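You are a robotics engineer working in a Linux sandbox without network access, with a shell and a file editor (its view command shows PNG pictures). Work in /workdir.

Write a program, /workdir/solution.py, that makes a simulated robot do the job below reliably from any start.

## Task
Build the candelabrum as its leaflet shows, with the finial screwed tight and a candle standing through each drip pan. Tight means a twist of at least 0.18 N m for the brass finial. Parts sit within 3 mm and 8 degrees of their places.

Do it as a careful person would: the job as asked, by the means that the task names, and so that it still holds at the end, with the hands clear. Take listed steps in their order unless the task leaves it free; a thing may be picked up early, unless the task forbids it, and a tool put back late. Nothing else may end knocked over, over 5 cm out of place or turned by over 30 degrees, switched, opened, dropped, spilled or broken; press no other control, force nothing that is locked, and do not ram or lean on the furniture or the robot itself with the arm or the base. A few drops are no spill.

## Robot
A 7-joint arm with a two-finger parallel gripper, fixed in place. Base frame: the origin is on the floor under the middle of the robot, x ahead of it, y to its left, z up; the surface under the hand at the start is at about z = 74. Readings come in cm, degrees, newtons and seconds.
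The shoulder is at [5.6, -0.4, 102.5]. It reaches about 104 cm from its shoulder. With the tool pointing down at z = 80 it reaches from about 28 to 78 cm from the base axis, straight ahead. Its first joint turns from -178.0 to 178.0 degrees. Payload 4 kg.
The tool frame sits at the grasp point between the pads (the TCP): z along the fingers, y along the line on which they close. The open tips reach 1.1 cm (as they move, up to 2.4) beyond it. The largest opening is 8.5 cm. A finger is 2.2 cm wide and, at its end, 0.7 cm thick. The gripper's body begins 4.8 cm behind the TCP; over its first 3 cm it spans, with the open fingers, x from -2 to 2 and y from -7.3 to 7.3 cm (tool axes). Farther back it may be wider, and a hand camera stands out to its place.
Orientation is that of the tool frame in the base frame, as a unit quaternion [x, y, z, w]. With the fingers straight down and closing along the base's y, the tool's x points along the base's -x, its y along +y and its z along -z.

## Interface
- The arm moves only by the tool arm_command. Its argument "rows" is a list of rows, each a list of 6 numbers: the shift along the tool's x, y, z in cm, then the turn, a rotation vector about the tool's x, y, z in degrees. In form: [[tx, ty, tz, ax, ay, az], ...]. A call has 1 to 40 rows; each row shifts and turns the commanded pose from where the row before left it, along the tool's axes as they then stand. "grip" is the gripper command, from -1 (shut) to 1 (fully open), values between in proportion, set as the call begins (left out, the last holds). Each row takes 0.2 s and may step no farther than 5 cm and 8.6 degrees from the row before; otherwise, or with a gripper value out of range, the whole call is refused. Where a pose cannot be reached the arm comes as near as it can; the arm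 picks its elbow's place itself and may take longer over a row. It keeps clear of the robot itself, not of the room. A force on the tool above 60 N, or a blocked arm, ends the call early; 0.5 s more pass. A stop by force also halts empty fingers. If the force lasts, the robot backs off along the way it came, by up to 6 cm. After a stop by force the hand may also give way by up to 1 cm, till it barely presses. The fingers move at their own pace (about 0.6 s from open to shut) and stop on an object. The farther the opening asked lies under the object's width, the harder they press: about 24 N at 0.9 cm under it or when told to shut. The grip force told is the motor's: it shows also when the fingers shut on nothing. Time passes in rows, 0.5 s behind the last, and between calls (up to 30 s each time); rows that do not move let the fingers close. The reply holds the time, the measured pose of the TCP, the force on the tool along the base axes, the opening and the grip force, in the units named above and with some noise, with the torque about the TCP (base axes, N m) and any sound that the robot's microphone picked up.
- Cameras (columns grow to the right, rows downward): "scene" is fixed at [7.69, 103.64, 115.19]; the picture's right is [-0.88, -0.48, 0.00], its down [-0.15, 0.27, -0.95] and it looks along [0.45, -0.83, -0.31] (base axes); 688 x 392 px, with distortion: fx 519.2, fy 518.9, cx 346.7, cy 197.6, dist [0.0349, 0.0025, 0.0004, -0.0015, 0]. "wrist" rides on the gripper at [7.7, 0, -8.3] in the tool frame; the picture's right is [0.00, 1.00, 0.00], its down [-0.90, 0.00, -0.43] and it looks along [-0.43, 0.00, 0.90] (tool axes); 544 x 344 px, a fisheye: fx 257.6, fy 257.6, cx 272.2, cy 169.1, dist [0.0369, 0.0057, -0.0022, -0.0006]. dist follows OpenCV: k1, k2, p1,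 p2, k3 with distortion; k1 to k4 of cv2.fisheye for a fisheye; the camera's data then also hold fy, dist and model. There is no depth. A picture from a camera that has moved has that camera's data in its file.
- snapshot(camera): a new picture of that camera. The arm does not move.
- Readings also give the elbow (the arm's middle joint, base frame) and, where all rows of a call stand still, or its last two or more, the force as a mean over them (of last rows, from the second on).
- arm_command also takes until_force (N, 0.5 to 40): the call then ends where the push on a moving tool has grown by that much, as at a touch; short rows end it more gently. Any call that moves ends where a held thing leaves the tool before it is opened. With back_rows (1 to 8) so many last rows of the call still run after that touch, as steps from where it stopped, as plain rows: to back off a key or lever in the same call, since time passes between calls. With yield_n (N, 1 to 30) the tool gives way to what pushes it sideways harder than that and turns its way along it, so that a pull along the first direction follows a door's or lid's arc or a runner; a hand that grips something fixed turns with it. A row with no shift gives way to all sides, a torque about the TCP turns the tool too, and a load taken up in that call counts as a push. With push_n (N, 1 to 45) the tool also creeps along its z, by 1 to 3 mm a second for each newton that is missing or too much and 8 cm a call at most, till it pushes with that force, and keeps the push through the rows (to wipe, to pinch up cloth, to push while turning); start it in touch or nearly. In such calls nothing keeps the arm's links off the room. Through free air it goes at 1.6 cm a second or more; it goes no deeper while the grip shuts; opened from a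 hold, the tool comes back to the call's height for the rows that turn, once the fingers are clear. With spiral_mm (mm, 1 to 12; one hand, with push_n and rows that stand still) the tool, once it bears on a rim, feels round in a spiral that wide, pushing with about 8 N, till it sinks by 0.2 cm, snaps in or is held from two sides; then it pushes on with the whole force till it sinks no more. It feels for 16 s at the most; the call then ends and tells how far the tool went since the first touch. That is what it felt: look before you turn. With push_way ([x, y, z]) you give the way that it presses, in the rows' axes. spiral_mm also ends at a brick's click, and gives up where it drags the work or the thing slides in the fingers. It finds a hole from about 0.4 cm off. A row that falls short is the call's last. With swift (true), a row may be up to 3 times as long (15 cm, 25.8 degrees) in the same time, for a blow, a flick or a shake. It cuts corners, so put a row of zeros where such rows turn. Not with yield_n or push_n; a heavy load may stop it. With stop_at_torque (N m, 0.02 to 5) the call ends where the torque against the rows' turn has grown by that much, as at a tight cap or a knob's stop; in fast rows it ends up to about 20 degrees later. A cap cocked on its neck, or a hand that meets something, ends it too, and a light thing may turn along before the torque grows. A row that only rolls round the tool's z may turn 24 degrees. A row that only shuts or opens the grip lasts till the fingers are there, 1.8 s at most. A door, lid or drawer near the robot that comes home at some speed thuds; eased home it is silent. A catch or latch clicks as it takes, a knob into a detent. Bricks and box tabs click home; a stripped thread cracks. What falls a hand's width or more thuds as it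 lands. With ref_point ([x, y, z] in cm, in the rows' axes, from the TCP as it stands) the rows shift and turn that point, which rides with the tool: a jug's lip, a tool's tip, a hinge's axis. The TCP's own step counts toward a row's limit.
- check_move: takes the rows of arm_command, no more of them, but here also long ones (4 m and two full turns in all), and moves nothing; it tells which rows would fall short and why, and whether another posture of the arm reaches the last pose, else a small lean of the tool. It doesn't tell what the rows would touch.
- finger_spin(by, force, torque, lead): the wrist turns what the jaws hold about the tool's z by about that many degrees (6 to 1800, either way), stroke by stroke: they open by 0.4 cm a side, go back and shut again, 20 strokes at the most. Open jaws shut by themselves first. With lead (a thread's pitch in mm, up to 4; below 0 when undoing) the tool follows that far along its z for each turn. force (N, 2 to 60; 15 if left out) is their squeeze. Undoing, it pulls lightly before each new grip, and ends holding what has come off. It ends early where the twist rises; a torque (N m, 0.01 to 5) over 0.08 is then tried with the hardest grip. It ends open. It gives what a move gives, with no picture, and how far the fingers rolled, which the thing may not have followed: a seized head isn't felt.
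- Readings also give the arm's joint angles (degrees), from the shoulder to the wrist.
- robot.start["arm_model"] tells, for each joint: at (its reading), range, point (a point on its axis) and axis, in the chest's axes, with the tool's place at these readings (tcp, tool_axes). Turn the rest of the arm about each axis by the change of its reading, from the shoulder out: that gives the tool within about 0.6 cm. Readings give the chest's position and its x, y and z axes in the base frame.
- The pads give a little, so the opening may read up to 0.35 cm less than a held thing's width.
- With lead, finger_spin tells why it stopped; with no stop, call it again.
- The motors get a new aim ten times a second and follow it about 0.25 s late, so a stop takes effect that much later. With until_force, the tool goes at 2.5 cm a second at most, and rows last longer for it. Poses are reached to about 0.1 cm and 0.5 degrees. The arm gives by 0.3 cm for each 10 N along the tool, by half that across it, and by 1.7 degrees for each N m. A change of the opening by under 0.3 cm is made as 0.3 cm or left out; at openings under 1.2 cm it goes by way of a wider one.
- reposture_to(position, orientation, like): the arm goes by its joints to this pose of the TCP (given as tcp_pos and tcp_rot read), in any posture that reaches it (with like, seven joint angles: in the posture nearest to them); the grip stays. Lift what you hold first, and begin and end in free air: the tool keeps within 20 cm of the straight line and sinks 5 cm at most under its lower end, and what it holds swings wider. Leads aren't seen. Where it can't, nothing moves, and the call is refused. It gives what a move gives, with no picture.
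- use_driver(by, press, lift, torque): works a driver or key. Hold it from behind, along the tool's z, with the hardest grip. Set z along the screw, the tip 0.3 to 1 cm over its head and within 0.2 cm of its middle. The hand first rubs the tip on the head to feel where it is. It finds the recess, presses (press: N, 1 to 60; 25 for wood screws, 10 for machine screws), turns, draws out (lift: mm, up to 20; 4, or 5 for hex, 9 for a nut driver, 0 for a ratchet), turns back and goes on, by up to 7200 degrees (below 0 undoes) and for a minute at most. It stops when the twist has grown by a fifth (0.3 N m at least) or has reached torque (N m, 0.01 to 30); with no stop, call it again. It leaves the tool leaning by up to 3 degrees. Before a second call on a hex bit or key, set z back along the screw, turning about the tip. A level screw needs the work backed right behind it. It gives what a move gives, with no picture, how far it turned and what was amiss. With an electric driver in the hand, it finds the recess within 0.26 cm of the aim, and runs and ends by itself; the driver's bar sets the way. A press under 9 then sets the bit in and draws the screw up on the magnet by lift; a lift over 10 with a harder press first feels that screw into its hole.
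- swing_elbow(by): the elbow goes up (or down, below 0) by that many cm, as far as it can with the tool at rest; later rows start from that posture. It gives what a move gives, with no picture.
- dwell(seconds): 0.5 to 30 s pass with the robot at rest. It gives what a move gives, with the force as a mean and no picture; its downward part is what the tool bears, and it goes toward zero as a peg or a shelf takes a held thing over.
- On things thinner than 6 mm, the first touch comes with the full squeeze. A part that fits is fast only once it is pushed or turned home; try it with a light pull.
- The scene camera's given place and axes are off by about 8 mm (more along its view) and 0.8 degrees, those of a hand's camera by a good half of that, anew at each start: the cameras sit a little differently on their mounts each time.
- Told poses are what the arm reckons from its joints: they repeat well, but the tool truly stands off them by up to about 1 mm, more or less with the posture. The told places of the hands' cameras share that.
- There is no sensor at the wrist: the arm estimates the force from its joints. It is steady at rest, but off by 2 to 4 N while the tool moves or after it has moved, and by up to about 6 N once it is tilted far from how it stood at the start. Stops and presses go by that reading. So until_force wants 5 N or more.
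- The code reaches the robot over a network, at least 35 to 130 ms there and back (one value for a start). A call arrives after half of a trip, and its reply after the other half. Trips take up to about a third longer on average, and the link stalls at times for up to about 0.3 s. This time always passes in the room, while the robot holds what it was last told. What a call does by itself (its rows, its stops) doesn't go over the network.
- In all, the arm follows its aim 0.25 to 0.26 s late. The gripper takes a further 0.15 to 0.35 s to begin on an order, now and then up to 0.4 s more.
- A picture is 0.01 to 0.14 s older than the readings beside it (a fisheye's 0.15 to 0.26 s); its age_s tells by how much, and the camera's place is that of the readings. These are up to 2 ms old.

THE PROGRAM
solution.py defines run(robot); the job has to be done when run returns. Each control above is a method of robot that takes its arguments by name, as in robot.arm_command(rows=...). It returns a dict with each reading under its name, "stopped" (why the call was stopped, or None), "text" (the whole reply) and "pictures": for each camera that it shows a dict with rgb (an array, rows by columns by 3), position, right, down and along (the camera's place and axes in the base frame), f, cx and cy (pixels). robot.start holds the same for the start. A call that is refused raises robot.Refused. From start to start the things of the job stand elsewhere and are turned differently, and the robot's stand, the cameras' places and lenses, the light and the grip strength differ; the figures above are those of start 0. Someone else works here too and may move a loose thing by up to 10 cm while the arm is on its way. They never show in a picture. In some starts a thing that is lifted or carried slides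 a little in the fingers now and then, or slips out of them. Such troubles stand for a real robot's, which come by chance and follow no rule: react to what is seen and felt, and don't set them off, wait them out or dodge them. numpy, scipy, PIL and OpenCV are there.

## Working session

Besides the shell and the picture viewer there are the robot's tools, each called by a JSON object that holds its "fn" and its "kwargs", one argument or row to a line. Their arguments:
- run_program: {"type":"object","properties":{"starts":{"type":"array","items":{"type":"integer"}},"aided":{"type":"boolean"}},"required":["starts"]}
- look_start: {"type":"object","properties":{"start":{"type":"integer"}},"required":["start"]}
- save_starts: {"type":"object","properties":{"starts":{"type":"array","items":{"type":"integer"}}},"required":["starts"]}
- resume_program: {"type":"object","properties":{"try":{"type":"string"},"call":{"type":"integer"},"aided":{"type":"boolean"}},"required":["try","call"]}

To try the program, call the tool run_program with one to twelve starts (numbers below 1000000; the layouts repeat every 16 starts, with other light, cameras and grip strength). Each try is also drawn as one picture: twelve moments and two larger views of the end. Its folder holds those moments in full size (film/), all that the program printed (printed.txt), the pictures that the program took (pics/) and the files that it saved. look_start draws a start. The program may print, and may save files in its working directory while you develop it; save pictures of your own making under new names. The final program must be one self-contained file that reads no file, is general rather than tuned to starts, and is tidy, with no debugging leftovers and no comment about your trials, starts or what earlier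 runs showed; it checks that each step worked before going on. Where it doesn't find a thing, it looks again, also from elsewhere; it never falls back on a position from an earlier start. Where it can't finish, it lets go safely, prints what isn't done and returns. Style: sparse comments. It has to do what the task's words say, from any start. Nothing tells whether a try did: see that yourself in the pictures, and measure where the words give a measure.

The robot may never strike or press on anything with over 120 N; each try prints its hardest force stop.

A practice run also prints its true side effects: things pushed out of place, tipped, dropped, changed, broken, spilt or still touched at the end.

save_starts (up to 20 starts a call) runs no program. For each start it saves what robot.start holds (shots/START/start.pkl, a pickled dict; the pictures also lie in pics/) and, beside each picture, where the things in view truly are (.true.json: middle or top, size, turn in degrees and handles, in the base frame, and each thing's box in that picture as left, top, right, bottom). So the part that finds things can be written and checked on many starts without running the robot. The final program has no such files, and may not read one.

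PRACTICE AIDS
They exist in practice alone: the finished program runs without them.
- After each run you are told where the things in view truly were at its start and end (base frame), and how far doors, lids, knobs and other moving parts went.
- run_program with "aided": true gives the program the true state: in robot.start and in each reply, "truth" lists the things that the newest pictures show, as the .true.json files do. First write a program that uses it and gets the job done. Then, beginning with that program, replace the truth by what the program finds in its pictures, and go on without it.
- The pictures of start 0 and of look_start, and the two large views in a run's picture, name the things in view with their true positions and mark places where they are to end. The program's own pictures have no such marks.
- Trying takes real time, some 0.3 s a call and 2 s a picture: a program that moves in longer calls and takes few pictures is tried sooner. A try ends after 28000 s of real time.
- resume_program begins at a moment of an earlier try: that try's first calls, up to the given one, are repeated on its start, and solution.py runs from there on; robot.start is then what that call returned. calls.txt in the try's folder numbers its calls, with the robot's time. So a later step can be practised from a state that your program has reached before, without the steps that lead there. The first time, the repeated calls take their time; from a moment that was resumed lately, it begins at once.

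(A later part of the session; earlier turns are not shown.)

```bash
cd /workdir/src; cat p3_vision.py
```

```text
# ---------------------------------------------------------------- pictures

CAMERA = pose((7.7, 0, -8.3), np.column_stack([(0, 1, 0), (-0.9026, 0, -0.4305), (-0.4305, 0, 0.9026)]))


def ramp(values, low, high):
    return np.clip((values - low) / (high - low), 0, 1).astype(np.float32)


def sample(image, pixels):
    grid = np.asarray(pixels, np.float32).reshape(-1, 2)
    rows = -(-max(len(grid), 1) // 1024)
    padded = np.zeros((rows * 1024, 2), np.float32)
    padded[:len(grid)] = grid
    values = cv2.remap(image, padded.reshape(rows, 1024, 2), None, cv2.INTER_LINEAR, borderMode=cv2.BORDER_REPLICATE)
    return values.reshape(rows * 1024, -1)[:len(grid)].reshape(pixels.shape[:-1] + image.shape[2:])


class Lens:
    """A camera's optics, and the correction of its told place that the pictures reveal."""

    def __init__(self, picture):
        self.focal = np.array([picture['f'], picture['fy']], float)
        self.centre = np.array([picture['cx'], picture['cy']], float)
        self.dist = np.array(picture['dist'], float)
        self.fisheye = picture['model'] == 'fisheye'
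        self.size = np.array(picture['rgb'].shape[1::-1])
        self.error = np.eye(4)
        self.masks = {}
        grid = np.dstack(np.meshgrid(*map(np.arange, self.size))).reshape(-1, 1, 2).astype(float)
        matrix = np.array([[self.focal[0], 0, self.centre[0]], [0, self.focal[1], self.centre[1]], [0, 0, 1]])
        flat = (cv2.fisheye if self.fisheye else cv2).undistortPoints(grid, matrix, self.dist)[:, 0]
        self.rays = unit(np.c_[flat, np.ones(len(flat))]).reshape(self.size[1], self.size[0], 3).astype(np.float32)

    def project(self, points):
        xy, z = points[..., :2], points[..., 2:]
        if self.fisheye:
            radius = np.linalg.norm(xy, axis=-1, keepdims=True) + 1e-9
            theta = np.minimum(np.arctan2(radius, z), 1.5)
            flat = xy / radius * theta * np.polyval([*self.dist[::-1], 1], theta ** 2)
        else:
            k1, k2, p1, p2 = self.dist[:4]
            flat = xy / np.maximum(z, 1e-3)
            square_radius = (flat ** 2).sum(-1, keepdims=True)
            flat = flat * (1 + k1 * square_radius + k2 * square_radius ** 2 + 2 * flat @ [[p2], [p1]])
            flat += square_radius * [p2, p1]
        return flat * self.focal + self.centre

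    def hand_mask(self, opening):
        """The pixels that show the fingers or lie outside the lens's circle."""
        key = round(opening, 1)
        if key not in self.masks:
            grid = np.dstack(np.meshgrid(*map(np.arange, self.size)))[::2, ::2]
            mount = CAMERA @ self.error
            rays = self.rays[::2, ::2] @ mount[:3, :3].T
            mask = ~self.covers(grid, -1) | [np.isfinite(finger_screen(key).depth(mount[:3, 3], row)) for row in rays]
            self.masks[key] = cv2.resize(mask.astype(np.uint8), tuple(map(int, self.size)), interpolation=cv2.INTER_NEAREST)
        return self.masks[key]

    def covers(self, pixels, margin=3):
        within = ((pixels > margin) & (pixels < self.size - 1 - margin)).all(-1)
        if self.fisheye:
            within &= np.linalg.norm(pixels - self.centre, axis=-1) < 1.06 * self.focal[0] - margin
        return within


class View:
    """One picture with its camera's place, the hand in it and how much each pixel looks like each material."""

    def __init__(self, picture, lens, opening, wood=None):
        self.lens = lens
        axes = np.column_stack([picture['right'], picture['down'], picture['along']])
        self.told = pose(picture['position'], Rotation.from_matrix(axes).as_matrix())
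        self.tool = self.told @ inverse(CAMERA)
        self.opening = opening
        self.rgb = np.asarray(picture['rgb'])
        self.wood = self.wood_tint() if wood is None else wood
        self.load = None
        self.maps = {}

    @property
    def camera(self):
        return self.told @ self.lens.error

    @property
    def eye(self):
        return self.camera[:3, 3]

    def moved_to(self, tool):
        other = copy.copy(self)
        other.tool, other.told = tool, tool @ CAMERA
        return other

    def project(self, points):
        return self.lens.project(apply(inverse(self.camera), points))

    def rays(self, pixels):
        return unit(sample(self.lens.rays, np.asarray(pixels)) @ self.camera[:3, :3].T)

    def onto(self, pixels, height):
        rays = self.rays(pixels)
        return self.eye + rays * (height - self.eye[2]) / np.minimum(rays[..., 2:], -1e-3)

    def shows(self, thing):
        return self.lens.covers(self.project(apply(thing.pose, thing.kind.landmarks)), 8).mean() > 0.15

    def cover(self, things, grow=0):
        """The pixels that the things, or the hand for None, take up."""
        mask = np.zeros(self.rgb.shape[:2], np.uint8)
        for thing in [*things, self.load] if None in things and self.load else things:
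            if thing is None:
                mask |= self.lens.hand_mask(self.opening)
            elif self.lens.covers(self.project(apply(thing.pose, thing.kind.hull)), -40).any():
                corners = apply(thing.pose, thing.shape.corners)
                front = ((self.eye - corners[:, 0]) * (thing.shape.normals @ thing.pose[:3, :3].T)).sum(1) > 0
                for triangle in np.int32(np.round(self.project(corners[front]) * 8)):
                    cv2.fillConvexPoly(mask, triangle, 1, shift=3)
        return cv2.dilate(mask, cv2.getStructuringElement(cv2.MORPH_ELLIPSE, (2 * grow + 1,) * 2)) > 0

    def tints(self):
        logs = np.log(cv2.GaussianBlur(self.rgb.astype(np.float32), (0, 0), 0.7) + 6)
        return logs[..., 0] - logs[..., 1], logs[..., 1] - logs[..., 2], logs[..., 1]

    def wood_tint(self):
        red, yellow, light = self.tints()
        likely = (red > 0.15) & (red < 0.55) & (yellow > 0.2) & (yellow < 0.8) & (light > np.percentile(light, 50))
        return np.array([np.median(channel[likely]) for channel in (red, yellow)]) if likely.any() else np.array([0.33, 0.45])

    @staticmethod
    def table_light(red, yellow, light):
        return np.percentile(np.r_[light[(np.abs(red) < 0.1) & (np.abs(yellow) < 0.15)], 4.0], 75)

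    def material(self, name):
        if name not in self.maps:
            red, yellow, light = self.tints()
            red, yellow = red - self.wood[0], yellow - self.wood[1]
            lit = ramp(light, 2.9, 3.4)
            self.maps[name] = np.uint8(255 * {
                'brass': lambda: ramp(yellow - 0.25 * np.maximum(red, 0), 0.08, 0.4),
                'gleaming brass': lambda: np.maximum(self.material('brass'), ramp(light, 5.44, 5.52)),
                'wax': lambda: ramp(yellow - 0.25 * np.maximum(red, 0), 0.08, 0.4),
                'blue': lambda: ramp(-yellow - 0.5 * red, 0.35, 0.9),
                'glass': lambda: ramp(-red, 0.08, 0.3) * ramp(yellow, -0.9, -0.65) * lit,
                'marble': lambda: ramp(-yellow - red, 0.15, 0.55) * ramp(yellow, -0.9, -0.65) * lit,
                'teak': lambda: ramp(red - 0.3 * np.maximum(yellow, 0), 0.05, 0.18) * ramp(-yellow, -0.5, -0.3),
                'wood': lambda: ramp(-np.abs(red - 0.02), -0.14, -0.08) * ramp(-np.abs(yellow - 0.04), -0.24, -0.14)
                * ramp(light - self.table_light(red, yellow, light), -0.75, -0.55),
            }[name]())
        return self.maps[name].astype(np.float32) / 255

    def hidden(self, points, things, slack=0.06, hand=True):
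        """Which points lie behind the hand or any of the things."""
        screens = [(thing.shape, thing.pose) for thing in things]
        if hand:
            screens.append((finger_screen(round(self.opening, 1)), self.tool))
        hidden = np.zeros(len(points), bool)
        for shape, place in screens:
            back = inverse(place)
            eye = apply(back, self.eye)
            rays = apply(back, points) - eye
            hidden |= shape.depth(eye, rays) < 1 - slack / np.linalg.norm(rays, axis=1)
        return hidden


# ---------------------------------------------------------------- fitting models to edges

class Edges:
    """The picture edges nearest to a thing's outline in one view."""

    def __init__(self, thing, view, others, reach):
        eye = apply(inverse(thing.pose), view.eye)
        scale = view.lens.focal[0] / np.linalg.norm(thing.shape.middle - eye)
        spacing = max(3.0 / scale, thing.shape.radius / 30)
        local, along, outward, rim = thing.shape.outline(eye, spacing)
        along, outward = along @ thing.pose[:3, :3].T, outward @ thing.pose[:3, :3].T
        points = apply(thing.pose, local)
        pixels = view.project(points)
        across = unit((view.project(points + 0.01 * along) - pixels)[:, ::-1] * [1, -1])
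        across *= np.sign(((view.project(points + 0.01 * outward) - pixels) * across).sum(1) + 1e-12)[:, None]
        keep = ~view.hidden(points + 0.02 * outward, [thing], hand=False)
        self.whole = keep.sum()
        keep &= view.lens.covers(pixels, reach + 3)
        aside = unit(np.cross(along, points - view.eye)) * 2.0 / scale
        others = [*others, view.load] if view.load and view.load is not thing else others
        for side in (aside, -aside):
            keep[keep] = ~view.hidden(points[keep] + side[keep], others, 0.25)
        self.thing, self.view = thing, view
        self.local, self.pixels, self.across, self.rim = local[keep], pixels[keep], across[keep], rim[keep]
        self.search(reach)

    def search(self, reach):
        steps = np.arange(-reach - 2, reach + 2.01, 0.5)
        lines = self.pixels[:, None] + self.across[:, None] * steps[:, None]
        sideways = self.across[:, None, ::-1] * [1, -1]
        rgb = self.view.rgb.astype(np.float32)
        colours = sum(sample(rgb, lines + k * sideways) for k in (-1, 0, 1)) / 3
        slope = np.linalg.norm(colours[:, 4:] - colours[:, :-4], axis=2)[:, 1:-1]
        slope /= np.sqrt(colours.mean((1, 2)) + 20)[:, None]
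        likeness = sample(self.view.material(self.thing.kind.sheen), lines)
        drop = (likeness[:, :-6] - likeness[:, 6:]) * self.rim[:, None]
        offsets = steps[3:-3]
        peak = (slope[:, 1:-1] >= slope[:, :-2]) & (slope[:, 1:-1] > slope[:, 2:])
        merit = np.minimum(slope / 4, 1) ** 0.7 * np.clip(1 + 2.5 * drop, 0.3, None) * np.exp(-0.5 * (offsets / reach) ** 2)
        best = np.argmax(merit[:, 1:-1] * peak, axis=1) + 1
        rows = np.arange(len(best))
        before, top, after = (slope[rows, best + k] for k in (-1, 0, 1))
        offset = offsets[best] + 0.25 * np.clip((before - after) / np.minimum(before - 2 * top + after, -1e-6), -1, 1)
        self.target = self.pixels + self.across * offset[:, None]
        self.weight = ramp(top, 0.6, 2.5) * peak[rows, best - 1]
        self.contrast = drop[:, len(offsets) // 2]

    def residuals(self):
        return ((self.target - self.view.project(apply(self.thing.pose, self.local))) * self.across).sum(1)

    def slopes(self, pivot):
        """How the residuals fall with a small move of the thing, and with one of the camera."""
        camera = self.view.camera
        points = apply(self.thing.pose, self.local)
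        seen = apply(inverse(camera), points)
        project = self.view.lens.project
        gain = np.column_stack([((project(seen + step) - project(seen)) * self.across).sum(1) for step in 1e-3 * np.eye(3)]) * 1e3
        world = gain @ camera[:3, :3].T
        degree = np.pi / 180
        return np.c_[world, np.cross(points - pivot, world) * degree], -np.c_[gain, np.cross(seen, gain) * degree]


def tukey(residuals, limit):
    return np.clip(1 - (residuals / limit) ** 2, 0, 1) ** 2


def fit(things, views, others=(), reaches=(6, 4, 2.5, 2), calibrate=None):
    """Moves the things, as far as their leeway allows, till their outlines lie on the edges in the views."""
    count = 6 * len(things) + 6
    begun = [(thing.pose.copy(), thing.pivot) for thing in things]
    everything = list(dict.fromkeys(member for thing in (*things, *others) for member in thing.group))
    for reach in reaches:
        found = [(k, Edges(member, view, [other for other in everything if other is not member], reach))
                 for k, thing in enumerate(things) for member in thing.group for view in views if view.shows(member)]
        found = [(k, edges) for k, edges in found if len(edges.local) > 5]
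        for _ in range(3):
            normal, pull = np.eye(count) * 1e-6, np.zeros(count)
            for k, edges in found:
                residuals = edges.residuals()
                own, camera = edges.slopes(things[k].pivot)
                weight = edges.weight * tukey(residuals, 0.3 + 0.7 * reach) / (1 + len(residuals) / 100)
                slopes = np.c_[own, camera * (edges.view.lens is calibrate)]
                slots = np.r_[6 * k:6 * k + 6, count - 6:count]
                normal[np.ix_(slots, slots)] += slopes.T @ (slopes * weight[:, None])
                pull[slots] += slopes.T @ (weight * residuals)
            for k, (thing, (start, pivot)) in enumerate(zip(things, begun)):
                frame = np.kron(np.eye(2), thing.leeway_axes)
                stiffness = frame @ np.diag(1 / np.square(thing.leeway)) @ frame.T
                normal[6 * k:6 * k + 6, 6 * k:6 * k + 6] += stiffness
                pull[6 * k:6 * k + 6] -= stiffness @ np.r_[thing.pivot - pivot, rotation_between(start, thing.pose)]
            if calibrate:
                stiffness = 1 / np.square([0.5, 0.5, 1.0, 0.6, 0.6, 0.6])
                normal[-6:, -6:] += np.diag(stiffness)
                pull[-6:] -= stiffness * np.r_[calibrate.error[:3, 3], rotation_between(np.eye(4), calibrate.error)]
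            step = np.linalg.solve(normal, pull).reshape(-1, 6)
            for thing, move in zip(things, step):
                thing.put(pose(move[:3]) @ spun(thing.pose, move[3:], thing.pivot))
            if calibrate:
                calibrate.error = calibrate.error @ pose(step[-1, :3]) @ turn(*step[-1, 3:])
    for k, thing in enumerate(things):
        thing.matches = [edges for j, edges in found if j == k]
    return [agreement(thing.matches) for thing in things]


def agreement(matches):
    """The share of the outline that lies on an edge."""
    total = sum(len(edges.local) for edges in matches)
    return sum((np.minimum(2 * edges.weight, 1) * tukey(edges.residuals(), 2.0)).sum() for edges in matches) / (total + 10)
```

```bash
cd /workdir/src; cat p35_find.py p4_arm.py
```

```text
# ---------------------------------------------------------------- finding parts

class Bench:
    """The table top as the views show it: its outline, its bare places and whatever stands on it besides the parts."""

    def __init__(self, views, middle):
        steps = np.arange(-80, 80.5, 1.0)
        self.cells = np.stack(np.meshgrid(middle[0] + steps, middle[1] + steps, [TABLE], indexing='ij'), -1)[:, :, 0]
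        self.views = views
        wood, seen, _ = self.votes(self.cells, [])
        solid = ndimage.binary_opening(wood > 0.6 * seen + 0.1, iterations=3)
        labels, count = ndimage.label(solid)
        if not count:
            raise Trouble('no table in view')
        top = labels == np.argmax(np.bincount(labels[solid]))
        self.outline = cv2.boxPoints(cv2.minAreaRect(np.float32(self.cells[top][:, :2])))
        self.clutter, self.explained = np.zeros((0, 3)), []

    @classmethod
    def unknown(cls):
        bench = cls.__new__(cls)
        bench.clutter = np.array([[0.0, 0.0, 0.0]])
        return bench

    def inside(self, points, margin=0.0):
        corner, sides = self.outline[1], self.outline[[0, 2]] - self.outline[1]
        along = (points[..., :2] - corner) @ unit(sides).T
        return ((along > margin) & (along < np.linalg.norm(sides, axis=1) - margin)).all(-1)

    def votes(self, points, things):
        """In how many views there is bare table behind each point, in how many it shows at all, and in how many paper."""
        total = np.zeros(points.shape[:-1] + (3,), np.float32)
        for view in self.views:
            seen = ~view.cover([None], 5) & ~view.cover(things, 3)
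            pixels = view.project(points)
            steep = unit(points - view.eye)[..., 2] < -0.3
            wood, paper = (cv2.blur(view.material(name), (3, 3)) for name in ('wood', 'marble'))
            layers = np.dstack([wood, np.ones_like(wood), np.minimum(2 * paper, 1 - wood)]) * seen[..., None]
            total += sample(layers, pixels) * (view.lens.covers(pixels) & steep)[..., None]
        return np.moveaxis(total, -1, 0)

    def survey_clutter(self, things):
        """Takes for clutter whatever neither these things nor those given before explain."""
        self.explained += [Thing(member.kind, member.pose) for thing in things for member in thing.group]
        wood, seen, paper = self.votes(self.cells, self.explained)
        taken = (wood < np.maximum(0.6 * (seen - paper), 0.5)) & (seen > 0.9) & self.inside(self.cells, 2)
        taken = ndimage.binary_fill_holes(ndimage.binary_closing(ndimage.binary_opening(taken), np.ones((5, 5))))
        levels = np.arange(0, 29.0)
        wood, seen, _ = self.votes(self.cells[taken][:, None] + levels[:, None] * UP, [])
        filled = ndimage.uniform_filter1d(wood, 3, axis=1) < np.maximum(0.4 * seen, 0.8)
        carved = np.zeros(taken.shape)
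        carved[taken] = np.cumprod(filled | (levels < 3), axis=1).sum(1)
        self.heights = ndimage.maximum_filter(carved, 7) * taken
        labels, count = ndimage.label(taken)
        for area in (labels == k + 1 for k in range(count)):
            self.heights[area] = np.minimum(self.heights[area], np.percentile(carved[area], 75) + 1)
            if area.sum() > 300 and np.median(carved[area]) > 20:
                self.heights[area] = np.minimum(self.heights[area], self.leaning_board(self.cells[area]))
        layers = self.heights[..., None] > levels
        i, j, k = np.nonzero(layers & ~ndimage.binary_erosion(layers, border_value=0))
        self.clutter = self.cells[i, j] + (k[:, None] + 1) * UP

    def leaning_board(self, cells):
        """The heights over a footprint if the views agree that a printed board leans back from its near edge."""
        ahead = unit(cells.mean(0) * [1, 1, 0])
        best = (0.0, np.full(len(cells), np.inf))
        ways = [heading(bearing(ahead) + a) for a in np.arange(-60, 60.5, 1)]
        back = max(ways, key=lambda way: (cells @ way < np.percentile(cells @ way, 1) + 1.5).sum())
        foot = np.percentile(cells @ back, 1) - 0.5
        middle = np.median(cells[cells @ back < foot + 2.5], axis=0)
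        middle += back * (foot - middle @ back)
        across, up = (grid.reshape(-1, 1) for grid in np.meshgrid(np.arange(-14, 14, 0.7), np.arange(2, 16, 0.7)))
        greys = []
        for view in self.views:
            light = cv2.GaussianBlur(view.tints()[2], (0, 0), 2.0)
            greys.append(np.where(view.cover([None], 8), np.nan, light - cv2.GaussianBlur(light, (0, 0), 10)).astype(np.float32))
        for lean, offset in itertools.product(np.arange(0, 50, 3), np.arange(-1.5, 1.1, 0.5)):
            slope = back * np.sin(np.radians(lean)) + UP * np.cos(np.radians(lean))
            points = middle + offset * back + across * np.cross(UP, back) + up * slope
            pixels = [view.project(points) for view in self.views]
            shades = np.array([np.where(view.lens.covers(at), sample(grey, at), np.nan) for view, grey, at in zip(self.views, greys, pixels)])
            counts, shades = np.isfinite(shades).sum(0), np.nan_to_num(shades)
            match = (shades.sum(0) ** 2 - (shades ** 2).sum(0)).sum() / (((counts - 1) * (shades ** 2).sum(0)).sum() + 1)
            if match > max(best[0], 0.7):
                best = (match, (cells @ back - foot - offset + 1.5) / np.tan(np.radians(max(lean - 3, 1))))
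        return best[1]


class Evidence:
    """How much places in space look like a material over several views, leaving out what known things explain."""

    def __init__(self, views, material, known):
        alike = ('brass', 'wax', 'marble') if material in ('brass', 'wax') else (material, 'marble')
        masked = [member for thing in known for member in thing.group if member.kind.material in alike]
        self.views, self.maps = views, []
        for view in views:
            seen = (~view.cover([None], 5) & ~view.cover(masked, 2)).astype(np.float32)
            sharp = cv2.dilate(view.material(material) * seen, cv2.getStructuringElement(cv2.MORPH_CROSS, (3, 3)))
            soft = np.exp(-cv2.distanceTransform(np.uint8(sharp < 0.6), cv2.DIST_L2, 3) / 7) * seen
            self.maps.append(cv2.GaussianBlur(np.dstack([sharp * seen, seen, np.maximum(soft, sharp * seen)]), (0, 0), 0.8))

    def best_views(self, point, count):
        merit = []
        for view, both in zip(self.views, self.maps):
            pixels = view.project(point + np.vstack([np.eye(3), -np.eye(3)]) * 2)
            merit.append((sample(both, pixels)[:, 1] * view.lens.covers(pixels)).mean() / np.linalg.norm(point - view.eye) ** 2)
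        return [k for k in np.argsort(merit)[::-1][:count] if merit[k] > 0.15 * max(merit)]

    def __call__(self, points, chosen=None, soft=False):
        total = np.zeros(points.shape[:-1] + (3,), np.float32)
        for k in range(len(self.views)) if chosen is None else chosen:
            pixels = self.views[k].project(points)
            total += sample(self.maps[k], pixels) * self.views[k].lens.covers(pixels)[..., None]
        return (total[..., 2 * soft] + 0.08) / (total[..., 1] + 0.25)

    def peaks(self, bench, middle, reach, heights, blur):
        steps = np.arange(-reach, reach + 0.5, 1.0)
        grid = np.stack(np.meshgrid(middle[0] + steps, middle[1] + steps, TABLE + np.array(heights), indexing='ij'), -1)
        values = ndimage.gaussian_filter(self(grid) ** 2, (blur, blur, min(blur, 0.7)), mode='nearest')
        top = (values == ndimage.maximum_filter(values, (5, 5, 9))) & (values > 0.12)
        top &= (np.linalg.norm(grid[..., :2] - middle[:2], axis=-1) <= reach) & bench.inside(grid, -2)
        return grid[top][np.argsort(-values[top])]


TIDY, FALLEN, PERCHED = range(3)
SLOT = TABLE + 1.2


def attitudes(kind, disorder):
    """The ways in which a part may be turned."""
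    if kind is ARM:
        resting = [(turn(z=yaw) @ turn(x=roll))[:3, :3] for roll in (0, 84, -84) for yaw in range(0, 360, 6)]
        return np.r_[resting, Rotation.random(3000, random_state=0).as_matrix()]
    tilts = range(0, 181, 15) if disorder == PERCHED else kind.rests if disorder or kind is FINIAL else [0]
    upright = np.arange(0, 360 / kind.fold, 7.5) if kind.fold and kind is not HUB else [0]
    return np.array([(turn(z=yaw) @ turn(y=tilt))[:3, :3] for tilt in tilts
                     for yaw in (upright if tilt in (0, 180) else np.arange(0, 360, 15))])


def guesses(kind, evidence, anchor, disorder):
    """Poses near the anchor whose points look most like the part's material."""
    rng = np.random.default_rng(0)
    chosen = evidence.best_views(anchor, 5)
    probes, hull = kind.probes - kind.anchor, kind.hull - kind.anchor
    free = kind is ARM or disorder == PERCHED
    floor = SLOT if kind is CANDLE and not disorder else TABLE

    def judge(axes, places, count, soft):
        resting = floor - (axes[:, 2] @ hull.T).min(1)
        places[:, 2] = np.clip(places[:, 2], resting, resting + (30 if disorder == PERCHED else 2.0 * free))
        return evidence(places[:, None] + probes[:count] @ axes.transpose(0, 2, 1), chosen, soft).mean(1)

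    axes = attitudes(kind, disorder)
    places = np.tile(anchor, (len(axes), 1))
    order = np.argsort(-judge(axes, places, 24, True))[:80 if free else 24]
    axes, places = axes[order], places[order]
    for size in (1.0, 0.8, 0.6, 0.5, 0.4, 0.3, 0.2, 0.15):
        tries = 160 // len(axes) + 14
        spins = rng.normal(size=(len(axes), tries, 3)) * size * np.radians([12, 12, 12] if free else [0, 0, 8])
        steps = rng.normal(size=(len(axes), tries, 3)) * size * (1.5 if kind in FIXTURES else 0.6)
        spins[:, 0] = steps[:, 0] = 0
        new_axes = Rotation.from_rotvec(spins.reshape(-1, 3)).as_matrix() @ np.repeat(axes, tries, 0)
        new_places = np.repeat(places, tries, 0) + steps.reshape(-1, 3)
        scores = judge(new_axes, new_places, 32 if size > 0.5 else 64, size > 0.35).reshape(-1, tries)
        best = scores.argmax(1) + tries * np.arange(len(axes))
        best = best[np.argsort(-scores.ravel()[best])[:max(len(best) * 3 // 4, min(len(best), 6))]]
        axes, places, scores = new_axes[best], new_places[best], scores.ravel()[best]
    kept = []
    for frame, place, score in zip(axes, places, scores):
        guess = pose(place - frame @ kind.anchor, frame)
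        if score > max(0.3, 0.8 * scores[0]) and all(unlike(kind, guess, other) for other in kept):
            kept.append(guess)
    if kind is RACK:
        kept = [spun(guess, (0, 0, yaw), apply(guess, kind.anchor)) for guess in kept[:1] for yaw in (0, 90, 180, 270)]
    elif disorder and kind is not ARM:
        kept = kept[:2] + [spun(guess, 180 * guess[:3, 1], apply(guess, kind.anchor)) for guess in kept[:2]]
    return kept[:4], [evidence.views[k] for k in chosen]


def unlike(kind, A, B):
    return angle_between(A[:3, 2], B[:3, 2]) > 20 or kind is ARM and gap(A, B)[1] > 20


def loosen(thing, slack=1.0):
    """Sets a part down as it must be resting, and gives it the leeway that is left."""
    kind = thing.kind
    if not kind.fold and 20 < thing.tilt < 160:
        thing.pose = pose(thing.pose[:3, 3], axes_from(thing.pose[:3, 2], -UP))
    if kind is CANDLE and thing.tilt < 15 and abs(thing.bottom - SLOT) < 0.6:
        thing.put(raised(thing.pose, SLOT - thing.pose[2, 3]))
        return thing.allow([slack, slack, 0.05, 1.5, 1.5, 1])
    axes = settled(kind, thing.pose)[:3, :3]
    askew = angle_between(axes[2], thing.pose[2, :3]) if kind is ARM else angle_between(axes[:, 2], thing.pose[:3, 2])
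    if kind not in FIXTURES and (askew > (4 if kind is ARM else 8) or thing.bottom > TABLE + 0.4):
        return thing.allow(np.repeat([slack, 10 * slack], 3))
    level = abs(axes[2, 2]) > 0.99
    if level or kind is ARM:
        thing.put(pose(thing.centre - axes @ kind.anchor, axes))
    thing.put(raised(thing.pose, TABLE - thing.bottom))
    tipping = 0.1 if level else 1.0 if kind is ARM else 4.0
    return thing.allow([slack, slack, 0.015 if level else 0.04, tipping, tipping, 10 * slack])


def turn_hub(hub, views):
    """Turns a hub about its axis till its sockets lie on the darkest spots."""
    yaws = np.arange(-45, 45, 3)
    spots = np.array([[heading(yaw + a) * SOCKET + 3.2 * UP for a in (0, 90, 180, 270)] for yaw in yaws])
    points = apply(hub.pose, spots.reshape(-1, 3))
    light = np.zeros(len(points))
    for view in views:
        pixels = view.project(points)
        seen = view.lens.covers(pixels) & ~view.hidden(points + 0.1 * hub.pose[:3, 2], [hub])
        if seen.sum() > 20:
            shade = sample(view.tints()[2], pixels)
            light += np.where(seen, shade - np.median(shade[seen]), 0)
    light = light.reshape(-1, 4).sum(1)
    if light.min() < light[yaws == 0][0] - 1.0:
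        hub.pose = hub.pose @ turn(z=yaws[np.argmin(light)])


def refit(thing, views, others, slack=0.5, reaches=(6, 4, 2.5, 2)):
    """Fits a loose part to the views anew and tells how well it matches."""
    fit([loosen(thing, slack)], views, others, reaches)
    if thing.kind is HUB:
        turn_hub(thing, views)
        fit([loosen(thing, slack)], views, others, (2.5, 2))
    thing.quality = quality(thing)
    return thing.quality


def quality(thing):
    """How well a fitted part matches the pictures in outline and in colour, from 0 to 1."""
    if not thing.matches:
        return 0.0
    contrast = np.concatenate([edges.contrast[edges.rim] for edges in thing.matches])
    colour = float(ramp(np.clip(contrast, 0, 0.5).sum() / (len(contrast) + 5), 0.0, 0.25)) ** 0.5
    # Glare can turn the hub's flat top white.
    return agreement(thing.matches) * max(colour, 0.65 * (thing.kind is HUB))


def overlaps(thing, others):
    return any(other.kind not in FIXTURES and np.linalg.norm(other.centre - thing.centre) < 1.8
               for owner in others for other in owner.group)


def find(like, views, known, bench, middle, reach, count=1, disorder=TIDY):
    """The best matches for a part like the given one within reach of a place, the best first."""
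    kind = like.kind
    evidence = Evidence(views, kind.material, known)
    heights = {BASE: [2.5], RACK: [1.0], PAN: [1.2], CANDLE: [1, 2] if disorder else [6, 7, 8, 9]}.get(kind, range(1, 8))
    blur = {BASE: 4.0, RACK: 6.0, PAN: 1.6, HUB: 1.5}.get(kind, 0.8)
    found = []
    for anchor in evidence.peaks(bench, middle, reach, range(1, 26) if disorder == PERCHED else heights, blur)[:2 * count + 3]:
        poses, near = guesses(kind, evidence, anchor, disorder)
        if like.riders:
            poses = [min((place @ turn(z=a) for a in range(0, 360, 90)), key=lambda T: gap(T, like.pose)[1]) for place in poses]
        things = [like.copy(place) for place in poses]
        for thing in things:
            refit(thing, near, known, 1.0, (9, 6, 4, 2.5) if kind in FIXTURES else (4, 2.5))
        found += sorted(things, key=lambda thing: -thing.quality)[:1]
    kept = []
    for thing in sorted(found, key=lambda thing: -thing.quality):
        if kind in FIXTURES or not overlaps(thing, [*known, *kept]):
            kept.append(thing)
    return kept


def calibrate(lens, base, views, others):
    """Corrects the hand camera's told place by how the base looks from several sides."""
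    start, results = base.pose, []
    for depth in (0, -1.5, 1.5):
        lens.error = shift(z=depth)
        base.put(start)
        results.append((fit([loosen(base)], views, others, (12, 9, 6, 4, 2.5, 2), lens)[0], lens.error, base.pose))
    match, lens.error, place = max(results, key=lambda result: result[0])
    base.put(place)
    lens.masks.clear()
    return match


# ---------------------------------------------------------------- the arm

class Kinematics:
    def __init__(self, start):
        model = start['arm_model']
        chest = pose(start['chest position'], np.array(start['chest axes']).T)
        self.limits = np.array(model['range'], float)
        self.points = apply(chest, model['point'])
        self.axes = unit(np.array(model['axis']) @ chest[:3, :3].T)
        self.tool = chest @ pose(model['tcp'], Rotation.from_matrix(np.array(model['tool_axes']).T).as_matrix())
        points, axes, tool = self.forward(-np.array([model['at']]))
        self.points, self.axes, self.tool = points[0], axes[0], tool[0]
        self.shoulder = np.array([*self.points[0, :2], self.points[1, 2]])
        self.upper, self.fore = np.diff(self.points[[1, 3, 5], 2])
        self.hand = self.tool[2, 3] - self.points[5, 2]

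    def forward(self, joints):
        """Joint places, joint axes and tool poses for rows of joint angles."""
        chain = np.tile(np.eye(4), (len(joints), 1, 1))
        points, axes = [], []
        for point, axis, angles in zip(self.points, self.axes, np.transpose(joints)):
            points.append(chain[:, :3, :3] @ point + chain[:, :3, 3])
            axes.append(chain[:, :3, :3] @ axis)
            link = np.tile(np.eye(4), (len(joints), 1, 1))
            link[:, :3, :3] = Rotation.from_rotvec(np.outer(angles, axis), degrees=True).as_matrix()
            link[:, :3, 3] = point - link[:, :3, :3] @ point
            chain = chain @ link
        return np.stack(points, 1), np.stack(axes, 1), chain @ self.tool

    def refine(self, joints, target, rounds=8):
        """The joint angles nearest to the given ones that reach the target; unreachable rows are dropped."""
        joints = np.array(joints, float)
        for _ in range(rounds + 1):
            points, axes, tools = self.forward(joints)
            miss = np.c_[target[:3, 3] - tools[:, :3, 3],
                         30 * Rotation.from_matrix(target[:3, :3] @ tools[:, :3, :3].transpose(0, 2, 1)).as_rotvec()]
            reached = np.linalg.norm(miss, axis=1) < 0.03
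            if reached.all():
                break
            jacobian = np.concatenate([np.cross(axes, tools[:, None, :3, 3] - points), 30 * axes], axis=2)
            gram = jacobian.transpose(0, 2, 1) @ jacobian + 0.3 * np.eye(6)
            joints += np.clip(np.degrees(jacobian @ np.linalg.solve(gram, miss[..., None]))[..., 0], -15, 15)
        return joints[reached]

    def bend(self, joints, place):
        """Moves the shoulder and the elbow so that the tool comes near a place; the wrist stays as it is."""
        joints, free = np.array(joints, float), [0, 1, 3]
        for _ in range(12):
            points, axes, tool = (values[0] for values in self.forward([joints]))
            jacobian = np.cross(axes, tool[:3, 3] - points)[free]
            step = jacobian @ np.linalg.solve(jacobian.T @ jacobian + 30 * np.eye(3), place - tool[:3, 3])
            joints[free] = np.clip(joints[free] + np.clip(np.degrees(step), -10, 10), *(self.limits[free] + [12, -8]).T)
        return joints

    def tool_at(self, joints):
        return self.forward([joints])[2][0]

    def margin(self, joints):
        return np.minimum(joints - self.limits[:, 0], self.limits[:, 1] - joints)

    def postures(self, targets):
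        """For each target a range of postures with the elbow up, and how awkward each is: infinite if out of reach."""
        targets = np.asarray(targets).reshape(-1, 1, 4, 4)
        line = targets[..., :3, 3] - self.hand * targets[..., :3, 2] - self.shoulder
        span = np.linalg.norm(line, axis=-1, keepdims=True)
        stretch = span[..., 0] / (self.upper + self.fore)
        swivel = np.radians([0.0, -15, 15, -30, 30, -48, 48, -66, 66])
        side = unit(np.cross(line, UP))
        ahead = (span ** 2 + self.upper ** 2 - self.fore ** 2) / (2 * span)
        out = np.cross(side, unit(line)) * np.cos(swivel)[:, None] + side * np.sin(swivel)[:, None]
        elbow = ahead * unit(line) + np.sqrt(np.maximum(self.upper ** 2 - ahead ** 2, 1e-6)) * out
        angles, links = [], Rotation.identity()
        for way in (unit(elbow), unit(line - elbow)):
            way = links.inv().apply(way.reshape(-1, 3))
            angles.append(np.c_[np.arctan2(way[:, 1], way[:, 0]), np.arccos(np.clip(way[:, 2], -1, 1))])
            links = links * Rotation.from_euler('ZY', angles[-1])
        inner = np.hstack(angles).reshape(len(targets), -1, 4)
        inner = np.where(np.abs(inner[..., 2:3]) > np.pi / 2, inner * [1, -1, 1, 1] + [np.pi, 0, np.pi, 0], inner)
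        rest = links.inv().as_matrix().reshape(len(targets), -1, 3, 3) @ targets[..., :3, :3] @ self.tool[:3, :3].T
        wrist = np.stack([np.arctan2(rest[..., 1, 2], rest[..., 0, 2]), np.arccos(np.clip(rest[..., 2, 2], -1, 1)),
                          np.arctan2(rest[..., 2, 1], -rest[..., 2, 0])], -1)
        joints = np.concatenate([np.dstack([inner, wrist]), np.dstack([inner, wrist * [1, -1, 1] + [np.pi, 0, np.pi]])], 1)
        joints = (np.degrees(joints) * np.sign(self.axes.sum(1)) + 180) % 360 - 180
        margin = self.margin(joints)
        cost = np.tile(swivel / 0.8, 2) ** 2 + 2 * (ramp(margin, 25, 0) ** 2).sum(-1) + 1.5 * ramp(stretch, 0.95, 0.995)
        cost += ramp(np.abs(joints[..., 5]), 18, 0) + (joints[..., 2] / 70) ** 2 + (joints[..., 4] / 140) ** 2
        return joints, np.where((margin.min(-1) > 4) & (stretch > 0.42) & (stretch < 0.993), cost, np.inf)

    def through(self, *stations):
        """Like postures, for runs of nearby targets that one posture has to pass; the joints are those at the first."""
        joints, cost = self.postures(stations[0])
        for targets in stations[1:]:
            further, more = self.postures(targets)
            cost = np.where(np.abs(further - joints).max(-1) < 70, np.maximum(cost, more), np.inf)
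        return joints, cost


class Hand:
    """The robot's controls, in terms of tool poses."""

    def __init__(self, robot):
        self.robot, self.reading = robot, robot.start
        self.kinematics = Kinematics(robot.start)
        self.lens = Lens(robot.start['pictures']['wrist'])
        self.wood = None

    def do(self, control, **arguments):
        try:
            self.reading = getattr(self.robot, control)(**arguments)
        except self.robot.Refused as refusal:
            raise Refusal(f'{control} was refused: {refusal}') from None
        return self.reading['stopped']

    @property
    def tool(self):
        return pose(self.reading['tcp_pos'], Rotation.from_quat(self.reading['tcp_rot']).as_matrix())

    @property
    def joints(self):
        return np.array(self.reading['joint angles'], float)

    @property
    def opening(self):
        return float(np.clip(self.reading['opening'], 0, 8.5))

    @property
    def force(self):
        return np.array(self.reading['force'], float)

    def move(self, target, pace=2.0, **options):
        """Goes straight to the target by so many cm a row; tells why it stopped short, if it did."""
        start = self.tool
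        distance, angle = gap(start, target)
        count = int(max(distance / pace, angle / min(6.0, 5 * pace))) + 1
        return self.follow([blend(start, target, (k + 1) / count) for k in range(count)], **options)

    def follow(self, stations, **options):
        steps = [inverse(a) @ b for a, b in zip([self.tool, *stations], stations)]
        rows = [[*step[:3, 3].tolist(), *rotation_between(np.eye(4), step).tolist()] for step in steps]
        for k in range(0, len(rows), 40):
            stopped = self.do('arm_command', rows=rows[k:k + 40], **options)
            if stopped:
                return stopped
        return None

    def press(self, stations, force=7, **options):
        """Passes the stations while bearing down lightly."""
        return self.follow(stations, push_n=force, push_way=(-self.tool[2, :3]).tolist(), **options)

    def swing(self, joints, splits=3):
        """Goes straight by the joints; a way that the robot declines is taken in halves."""
        tool = self.kinematics.tool_at(joints)
        try:
            return self.do('reposture_to', position=tool[:3, 3].tolist(), like=joints.tolist(),
                           orientation=Rotation.from_matrix(tool[:3, :3]).as_quat().tolist())
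        except Refusal:
            if not splits:
                raise
        return self.swing((self.joints + joints) / 2, splits - 1) or self.swing(joints, splits - 1)

    def grip(self, opening):
        for _ in range(3):
            before = self.opening
            self.do('arm_command', rows=[[0] * 6] * 2, grip=float(np.clip(opening / 4.25 - 1, -1, 1)))
            if abs(self.opening - opening) < 0.25 or self.reading['grasp_force'] > 10 and abs(self.opening - before) < 0.05:
                break

    def look(self):
        self.do('dwell', seconds=0.5)
        return View(self.robot.snapshot(camera='wrist')['pictures']['wrist'], self.lens, self.opening, self.wood)
```

```bash
cd /workdir/src; cat p5_plan.py
```

```text
# ---------------------------------------------------------------- keeping clear

HAND_BOXES = [((5.8, 0, -12.0), (10.0, 2.0, -7.3)), ((3.0, 0, -18.0), (8.7, 4.6, -12.0)), ((-5.7, 0, -12.3), (0, 1.9, -7.3))]
WRIST_RADIUS, WRIST_SPAN = 4.4, (-33.0, -7.8)
AMPLE = 3.0
AROUND_HAND = np.array([(-5.7, -7.5, -33.0), (10.0, 7.5, 2.5)]) + [[-AMPLE], [AMPLE]]
STILL = np.zeros((1, 3))


@functools.lru_cache(64)
def hand_bulk(opening):
    """The hand's boxes on its +y side, and the corners that can come nearest to a table."""
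    boxes = np.array(finger_boxes(opening) + HAND_BOXES)
    corners = np.vstack([list(itertools.product(*box.T)) for box in boxes])
    rings = [circle(0, 0, z, WRIST_RADIUS, 12) for z in WRIST_SPAN]
    return boxes.astype(np.float32), np.vstack([corners, corners * [1, -1, 1], *rings])


def boxed(points, low, high):
    for axis in (2, 1, 0):
        points = points[:, (points[axis] > low[axis]) & (points[axis] < high[axis])]
    return points


def hand_gap(tool, opening, points, moves=STILL):
    """The least distance from the points to the hand, shifted from the tool pose by each of the moves."""
    moves = np.float32(moves @ tool[:3, :3])
    local = np.float32(tool[:3, :3].T @ points.T - (tool[:3, 3] @ tool[:3, :3])[:, None])
    local = boxed(local, AROUND_HAND[0] + moves.min(0), AROUND_HAND[1] + moves.max(0))
    local = boxed((local[:, None] - moves.T[..., None]).reshape(3, -1), *AROUND_HAND)
    local[1] = np.abs(local[1])
    along = np.maximum(np.maximum(WRIST_SPAN[0] - local[2], local[2] - WRIST_SPAN[1]), 0)
    least = np.hypot(np.maximum(np.hypot(local[0], local[1]) - WRIST_RADIUS, 0), along).min(initial=AMPLE)
    for low, high in hand_bulk(round(opening, 1))[0][..., None]:
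        outside = np.maximum(np.maximum(low - local, local - high), 0)
        least = min(least, np.sqrt(np.einsum('dn,dn->n', outside, outside).min(initial=AMPLE ** 2)))
    return float(least)


def lowest(tool, opening, carried=()):
    return float((np.vstack([hand_bulk(round(opening, 1))[1], *carried]) @ tool[2, :3]).min() + tool[2, 3])


def skin_of(things):
    return np.vstack([np.zeros((0, 3))] + [apply(thing.pose, thing.kind.skin) for thing in things])


def strides(start, end, step):
    """The shifts that lead straight from one pose's place to another's, the start left out."""
    way = end[:3, 3] - start[:3, 3]
    count = int(np.linalg.norm(way) / step) + 1
    return np.arange(1, count + 1)[:, None] / count * way


class Space:
    """All that stands in the way, as points."""

    def __init__(self, bench, things):
        self.points = np.vstack([bench.clutter, skin_of(things)])
        self.tree = cKDTree(self.points)
        self.tall = self.points[self.points[:, 2] > TABLE + 8][::3]

    def hand(self, tool, opening, moves=STILL):
        return min(hand_gap(tool, opening, self.points, moves), lowest(tool, opening) + moves[:, 2].min() - TABLE)

    def part(self, points):
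        return min(self.tree.query(points, distance_upper_bound=2.0)[0].min(), points[:, 2].min() - TABLE, 2.0)

    def links(self, joint_places):
        least = joint_places[[3, 5], 2].min() - TABLE
        for a, b in (joint_places[[1, 3]], joint_places[[3, 5]]):
            t = np.clip((self.tall - a) @ (b - a) / ((b - a) @ (b - a)), 0, 1)
            least = np.linalg.norm(self.tall - a - t[:, None] * (b - a), axis=1).min(initial=least)
        return least - 6.5

    def along(self, path, opening, carried=None, step=2.0):
        """The least gap while the tool shifts from pose to pose, the first left out."""
        least = AMPLE
        for start, end in zip(path, path[1:]):
            moves = strides(start, end, step)
            if least > 0.15:
                least = min(least, self.hand(start, opening, moves))
            if least > 0.15 and carried is not None:
                least = min(least, self.part((apply(start, carried) + moves[:, None]).reshape(-1, 3)))
        return least


def crowding(distance, least=0.25):
    return np.inf if distance < least else 0.6 / distance - 0.6 / AMPLE


def cost_of(option):
    return option[0]


# ---------------------------------------------------------------- choosing grasps

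TURNS = np.arange(0, 360, 15)
LEANS = np.arange(-180, 180, 10)
BITES = ((1.4, 0, 0), (0.9, 0, 0.5), (0.85, 0.3, 0.9), (0.85, -0.3, 0.9), (0.6, 0.45, 2), (0.6, -0.45, 2))
THIN_BITES = ((0.9, 0, 0), (0.6, 0, 0.3), (0.4, 0, 0.8), (0.4, 0.4, 1.2), (0.4, -0.4, 1.2), (0.35, 0.75, 2), (0.35, -0.75, 2))


class Handle:
    """A place to pinch a part by, across a frame's z axis. A spare one only serves to move the part about the table."""

    def __init__(self, frame, width, bites=BITES, turning=0.0, spare=False):
        self.frame, self.width, self.centre, self.spare = frame, width, frame[:3, 3], spare
        styles = np.array([[turn(x=180) @ turn(y=lean) @ shift(aside, 0, depth - tip_reach(width))
                            for depth, aside, _ in bites] for lean in LEANS])
        self.styles = np.array([turn(z=a) for a in TURNS]) @ styles[:, :, None]
        leaning = (np.minimum(np.abs(LEANS), 100) / 70) ** 2 + 0.7 * (LEANS < 0)
        self.costs = (np.ones(len(LEANS)) if spare else leaning)[:, None, None] + np.array(bites)[:, 2:] + turning + 0 * TURNS

    def watching(self, point):
        """Makes the grasps dearer in which the camera cannot see a point of the part."""
        spots = (inverse(self.frame @ self.styles) @ np.r_[point, 1])[..., :3]
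        rays = (spots - CAMERA[:3, 3]).reshape(-1, 3)
        sights = unit(rays) @ CAMERA[:3, :3]
        hidden = (finger_screen(round(self.width, 1)).depth(CAMERA[:3, 3], rays) < 1) | (np.abs(sights[:, :2]) > (0.75, 0.55)).any(1)
        hidden |= np.linalg.norm(np.cross(unit(rays), CAMERA[:3, 3]), axis=1) < self.width / 2
        self.costs = self.costs + 1.5 * hidden.reshape(self.costs.shape)
        return self

    def grasps(self, thing):
        """Tool poses in the part's frame by lean, bite and turn; on a lying handle one of the turns closes level."""
        up = thing.pose[2, :3] @ self.frame[:3, :3]
        lying = abs(up[2]) < 0.87 and np.isfinite(self.costs).all()
        return self.frame @ turn(z=lying * ((round(bearing(up)) + 7) % 15 - 7)) @ self.styles


def stretch(x, z, slope, width):
    return Handle(shift(x, 0, z) @ turn(y=90 - slope), width, THIN_BITES, spare=True)


HANDLES = {
    STEM: [Handle(shift(z=4.2), 4.95, BITES[:2])],
    HUB: [Handle(shift(z=1.9), 5.8)],
    ARM: [Handle(shift(CUP, 0, 2.5), 2.88, turning=6 * np.cos(np.radians(TURNS)) ** 2).watching((1.0, 0, 0.5)),
          stretch(3.5, -0.25, -42, 0.9), stretch(4.4, -1.0, -33, 1.0), stretch(2.8, 0.35, -38, 1.0)],
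    CROWN: [Handle(shift(z=2.65), 5.1)],
    FINIAL: [Handle(shift(z=2.1), 2.75),
             Handle(shift(z=2.2) @ turn(x=90), 4.4, turning=np.where(TURNS % 180, np.inf, 3.0), spare=True)],
    PAN: [Handle(shift(z=1.7), 5.55)],
    CANDLE: [Handle(shift(z=8.8), 2.06), Handle(shift(z=5.3), 2.06, spare=True)]}


class Goal:
    """Where a part is to go, on a host or else on the table, and for how many cm it slides down to get there.
    From within the last bit of that way it needs no more guiding."""

    def __init__(self, kind, local, slide=0.0, last_bit=1.0, host=None):
        self.kind, self.local, self.slide, self.last_bit, self.host = kind, local, slide, last_bit, host
        self.screwed = kind is FINIAL and host is not None
        self.fold = kind.fold or len(TURNS)

    @property
    def place(self):
        return self.host.pose @ self.local if self.host else self.local

    def raised(self, T, height):
        return pose(height * (self.host.pose[:3, 2] if self.host else UP)) @ T


class Plan:
    """A grasp with its way in, for the sake of a goal."""

    def __init__(self, cost, thing, handle, hold, opening, back, lift, goal):
        self.cost, self.thing, self.handle, self.hold = cost, thing, handle, hold
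        self.opening, self.back, self.lift, self.goal = opening, back, lift, goal


def lift_path(tool, lift, back):
    """The poses by which a part is taken up and, if it was reached from the side, drawn out."""
    lifted = pose(lift) @ tool
    return [tool, lifted] + [lifted @ shift(z=-back)] * (back > 5)


def over_table(tools, width):
    return (tools[..., 2, :3] @ hand_bulk(round(width, 1))[1].T).min(-1) + tools[..., 2, 3] > TABLE + 0.12


class Planner:
    def __init__(self, kinematics, space, ceiling, notes, shunned):
        self.kinematics, self.space, self.ceiling, self.notes, self.shunned = kinematics, space, ceiling, notes, shunned

    def recall(self, method, *arguments):
        """Works out a result only once."""
        key = (method.__name__, *(a.round(1).tobytes() if isinstance(a, np.ndarray) else a for a in arguments))
        if key not in self.notes:
            self.notes[key] = method(*arguments)
        return self.notes[key]

    def above(self, tool, opening, carried=()):
        """The pose over the given one at which the hand and its load clear all loose things."""
        high = raised(tool, max(self.ceiling - lowest(tool, opening, carried), 0))
        arm = self.kinematics
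        wrist = high[:3, 3] - arm.hand * high[:3, 2] - arm.shoulder
        out = np.linalg.norm(wrist[:2])
        most = np.sqrt(max((0.975 * (arm.upper + arm.fore)) ** 2 - wrist[2] ** 2, 1))
        return pose(-unit(wrist * [1, 1, 0]) * max(out - most, 0)) @ high

    def clear(self, start, end, opening, carried):
        """Whether the arm can go straight by its joints from one posture to another."""
        places, _, tools = self.kinematics.forward(np.linspace(start, end, int(np.abs(end - start).max() / 4) + 2))
        floor = min(self.ceiling, lowest(tools[0], opening, carried)) - 2.5
        for joint_places, tool in zip(places[1:], tools[1:]):
            room = min([self.space.hand(tool, opening), *(self.space.part(apply(tool, part)) for part in carried)])
            if room < 1.5 or lowest(tool, opening, carried) < floor or self.space.links(joint_places) < 0:
                return False
        return np.linalg.norm((tools[:, :3, 3] - self.kinematics.shoulder)[:, :2], axis=1).min() > 20

    def ease(self, tools, possible, rise):
        """How awkward it is for the arm to come down to each of the possible poses."""
        costs = np.full(possible.shape, np.inf)
        if possible.any():
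            tools = tools[possible]
            costs[possible] = self.kinematics.through(tools, shift(z=rise) @ tools)[1].min(1)
            costs[possible] += 6 * tools[:, 2, 1] ** 2 + 0.5 * (1 + tools[:, 2, 2])
        return costs

    def postures(self, stations, near=0):
        """Joint angles at the first station that suit going on through the others, the best first."""
        joints, costs = (values[0] for values in self.kinematics.through(*stations))
        costs = costs + np.abs(joints - near).max(1) / 150
        last = self.kinematics.postures(stations[-1])[0][0]
        for k in np.argsort(costs):
            if np.isfinite(costs[k]) and self.space.links(self.kinematics.forward(last[[k]])[0][0]) > 0:
                yield joints[k]

    def reaches(self, *stations):
        return next(self.postures(stations), None) is not None

    def taking(self, thing, handle):
        """A handle's grasps, and what each costs apart from the things around."""
        grasps = handle.grasps(thing)
        tools = thing.pose @ grasps
        possible = over_table(tools, handle.width) & np.isfinite(handle.costs)
        costs = handle.costs + self.ease(tools[:, 1], possible.any(1), 5)[:, None]
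        for failed in self.shunned:
            apart = np.abs(tools - failed)
            costs = costs + 2.5 * ((apart[..., :3, :3].max((-1, -2)) < 0.4) & (apart[..., :3, 3].max(-1) < 2))
        return grasps, np.where(possible, costs, np.inf)

    def putting(self, goal, handle, grasps):
        tools = goal.place @ grasps
        possible = over_table(tools, handle.width) & ~(goal.screwed & (tools[..., 2, 2] > -0.99))
        if goal.screwed:
            possible &= np.linalg.norm(tools[..., :2, 3] - goal.place[:2, 3], axis=-1) < 0.1
        return np.where(possible, self.ease(tools[:, 1], possible.any(1), goal.slide + 2)[:, None], np.inf)

    def lift(self, thing):
        """The first shift of a part that is taken up: upwards, and away from whatever it touches."""
        own = skin_of([thing])
        distance, nearest = self.space.tree.query(own, distance_upper_bound=0.35)
        away = unit(own[distance < 1] - self.space.points[nearest[distance < 1]]).sum(0) / ((distance < 1).sum() + 1)
        socketed = thing.kind in (CANDLE, ARM) and thing.tilt < 25
        return 4.0 * UP if socketed else 2.5 * UP + 2.0 * away * [1, 1, 0]

    def pick_cost(self, thing, width, tool):
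        """How tight it is to take a part by this tool pose, with the opening and the way in that suit."""
        own = skin_of([thing])
        for opening, extra, least in ((width + 1.6, 0, 0.6), (width + 0.9, 1, 0.3)):
            room = hand_gap(tool, opening, self.space.points)
            if room > least and hand_gap(tool, opening, own, -np.outer((0, 1.5, 3), tool[:3, 2])) > 0.2:
                break
        else:
            return np.inf, None, None
        carried = apply(inverse(tool), own[::2])
        for back in (5.0, 11.0, 17.0):
            before = tool @ shift(z=-back)
            way_in = self.space.along([tool, before], opening)
            if way_in < 0.3:
                break
            high = self.above(before, opening)
            way_in = min(way_in, self.space.along([before, high], opening, step=3) - 0.5)
            if way_in < 0.3:
                continue
            out = lift_path(tool, self.recall(self.lift, thing), back)
            way_out = self.space.along([*out, self.above(out[-1], width, [carried])], width, carried, 4.1)
            if way_out > 0.3 and self.reaches(high, before, tool):
                cost = extra + (back - 5) / 6 + crowding(min(room, way_in + 0.5)) + 0.5 * crowding(way_out)
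                return cost + 0.3 * crowding(lowest(tool, width) - TABLE, 0.1), opening, back
        return np.inf, None, None

    def place_cost(self, goal, width, tool):
        room = min(self.space.hand(tool, width), self.space.hand(tool, width + 1.2))
        if room < 0.12:
            return np.inf
        entry, away = raised(tool, goal.slide + 1), tool @ shift(z=-5)
        high = self.above(entry, width, [apply(inverse(tool) @ goal.place, goal.kind.hull)])
        room = min(room + 0.2, self.space.along([tool, entry, high], width))
        if room < 0.3 or not self.reaches(high, entry, tool):
            return np.inf
        return crowding(min(room, self.space.along([tool, away, self.above(away, width + 1.2)], width + 1.2)))

    def placing(self, goal, width, hold, joints):
        """The best pose at a goal for a part that is held, with its cost."""
        places = np.array([goal.place @ turn(z=a) for a in TURNS[::len(TURNS) // goal.fold]])
        tools = places @ inverse(hold)
        postures, awkward = self.kinematics.postures(tools)
        costs = self.ease(tools, ~(goal.screwed & (tools[:, 2, 2] > -0.99)), goal.slide + 2)
        costs += np.min(np.abs(postures - joints).max(-1) / 150 + np.isinf(awkward) * 9, axis=1)
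        best = (np.inf, None)
        for k in np.argsort(costs):
            if costs[k] < best[0]:
                best = min(best, (costs[k] + self.place_cost(goal, width, tools[k]), places[k]), key=cost_of)
        return best

    def options(self, thing, handle, goal):
        """The grasps of a handle, each with its least possible cost and the ways of putting the part down by it."""
        grasps, taking = self.recall(self.taking, thing, handle)
        putting = self.recall(self.putting, goal, handle, grasps) if goal else np.zeros(taking.shape)
        fold = goal.fold if goal and not handle.spare else 1
        turns = (np.arange(len(TURNS))[:, None] + np.arange(fold) * len(TURNS) // fold) % len(TURNS)
        least = taking + putting[..., turns].min(-1)
        for lean, bite, a in zip(*np.nonzero(np.isfinite(least))):
            yield least[lean, bite, a], taking[lean, bite, a], handle, grasps[lean, bite], a, putting[lean, bite], turns[a]

    def best(self, thing, goal=None):
        """The cheapest way to take a part up and, given a goal, to bring it there; or None."""
        handles = [handle for handle in HANDLES[thing.kind] if not (handle.spare and goal and goal.host)]
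        best, bound = None, np.inf
        for least, cost, handle, grasps, a, putting, turns in sorted(
                (option for handle in handles for option in self.options(thing, handle, goal)), key=cost_of)[:1500]:
            if least + 0.8 > bound:
                break
            tight, opening, back = self.recall(self.pick_cost, thing, handle.width, thing.pose @ grasps[a])
            for b in turns[np.argsort(putting[turns])]:
                total = cost + tight + putting[b]
                if total + 0.4 >= bound:
                    break
                total += self.recall(self.place_cost, goal, handle.width, goal.place @ grasps[b]) if goal else 0
                if total < bound:
                    bound = total
                    best = Plan(total, thing, handle, inverse(grasps[a]), opening, back, self.recall(self.lift, thing), goal)
        return best
```

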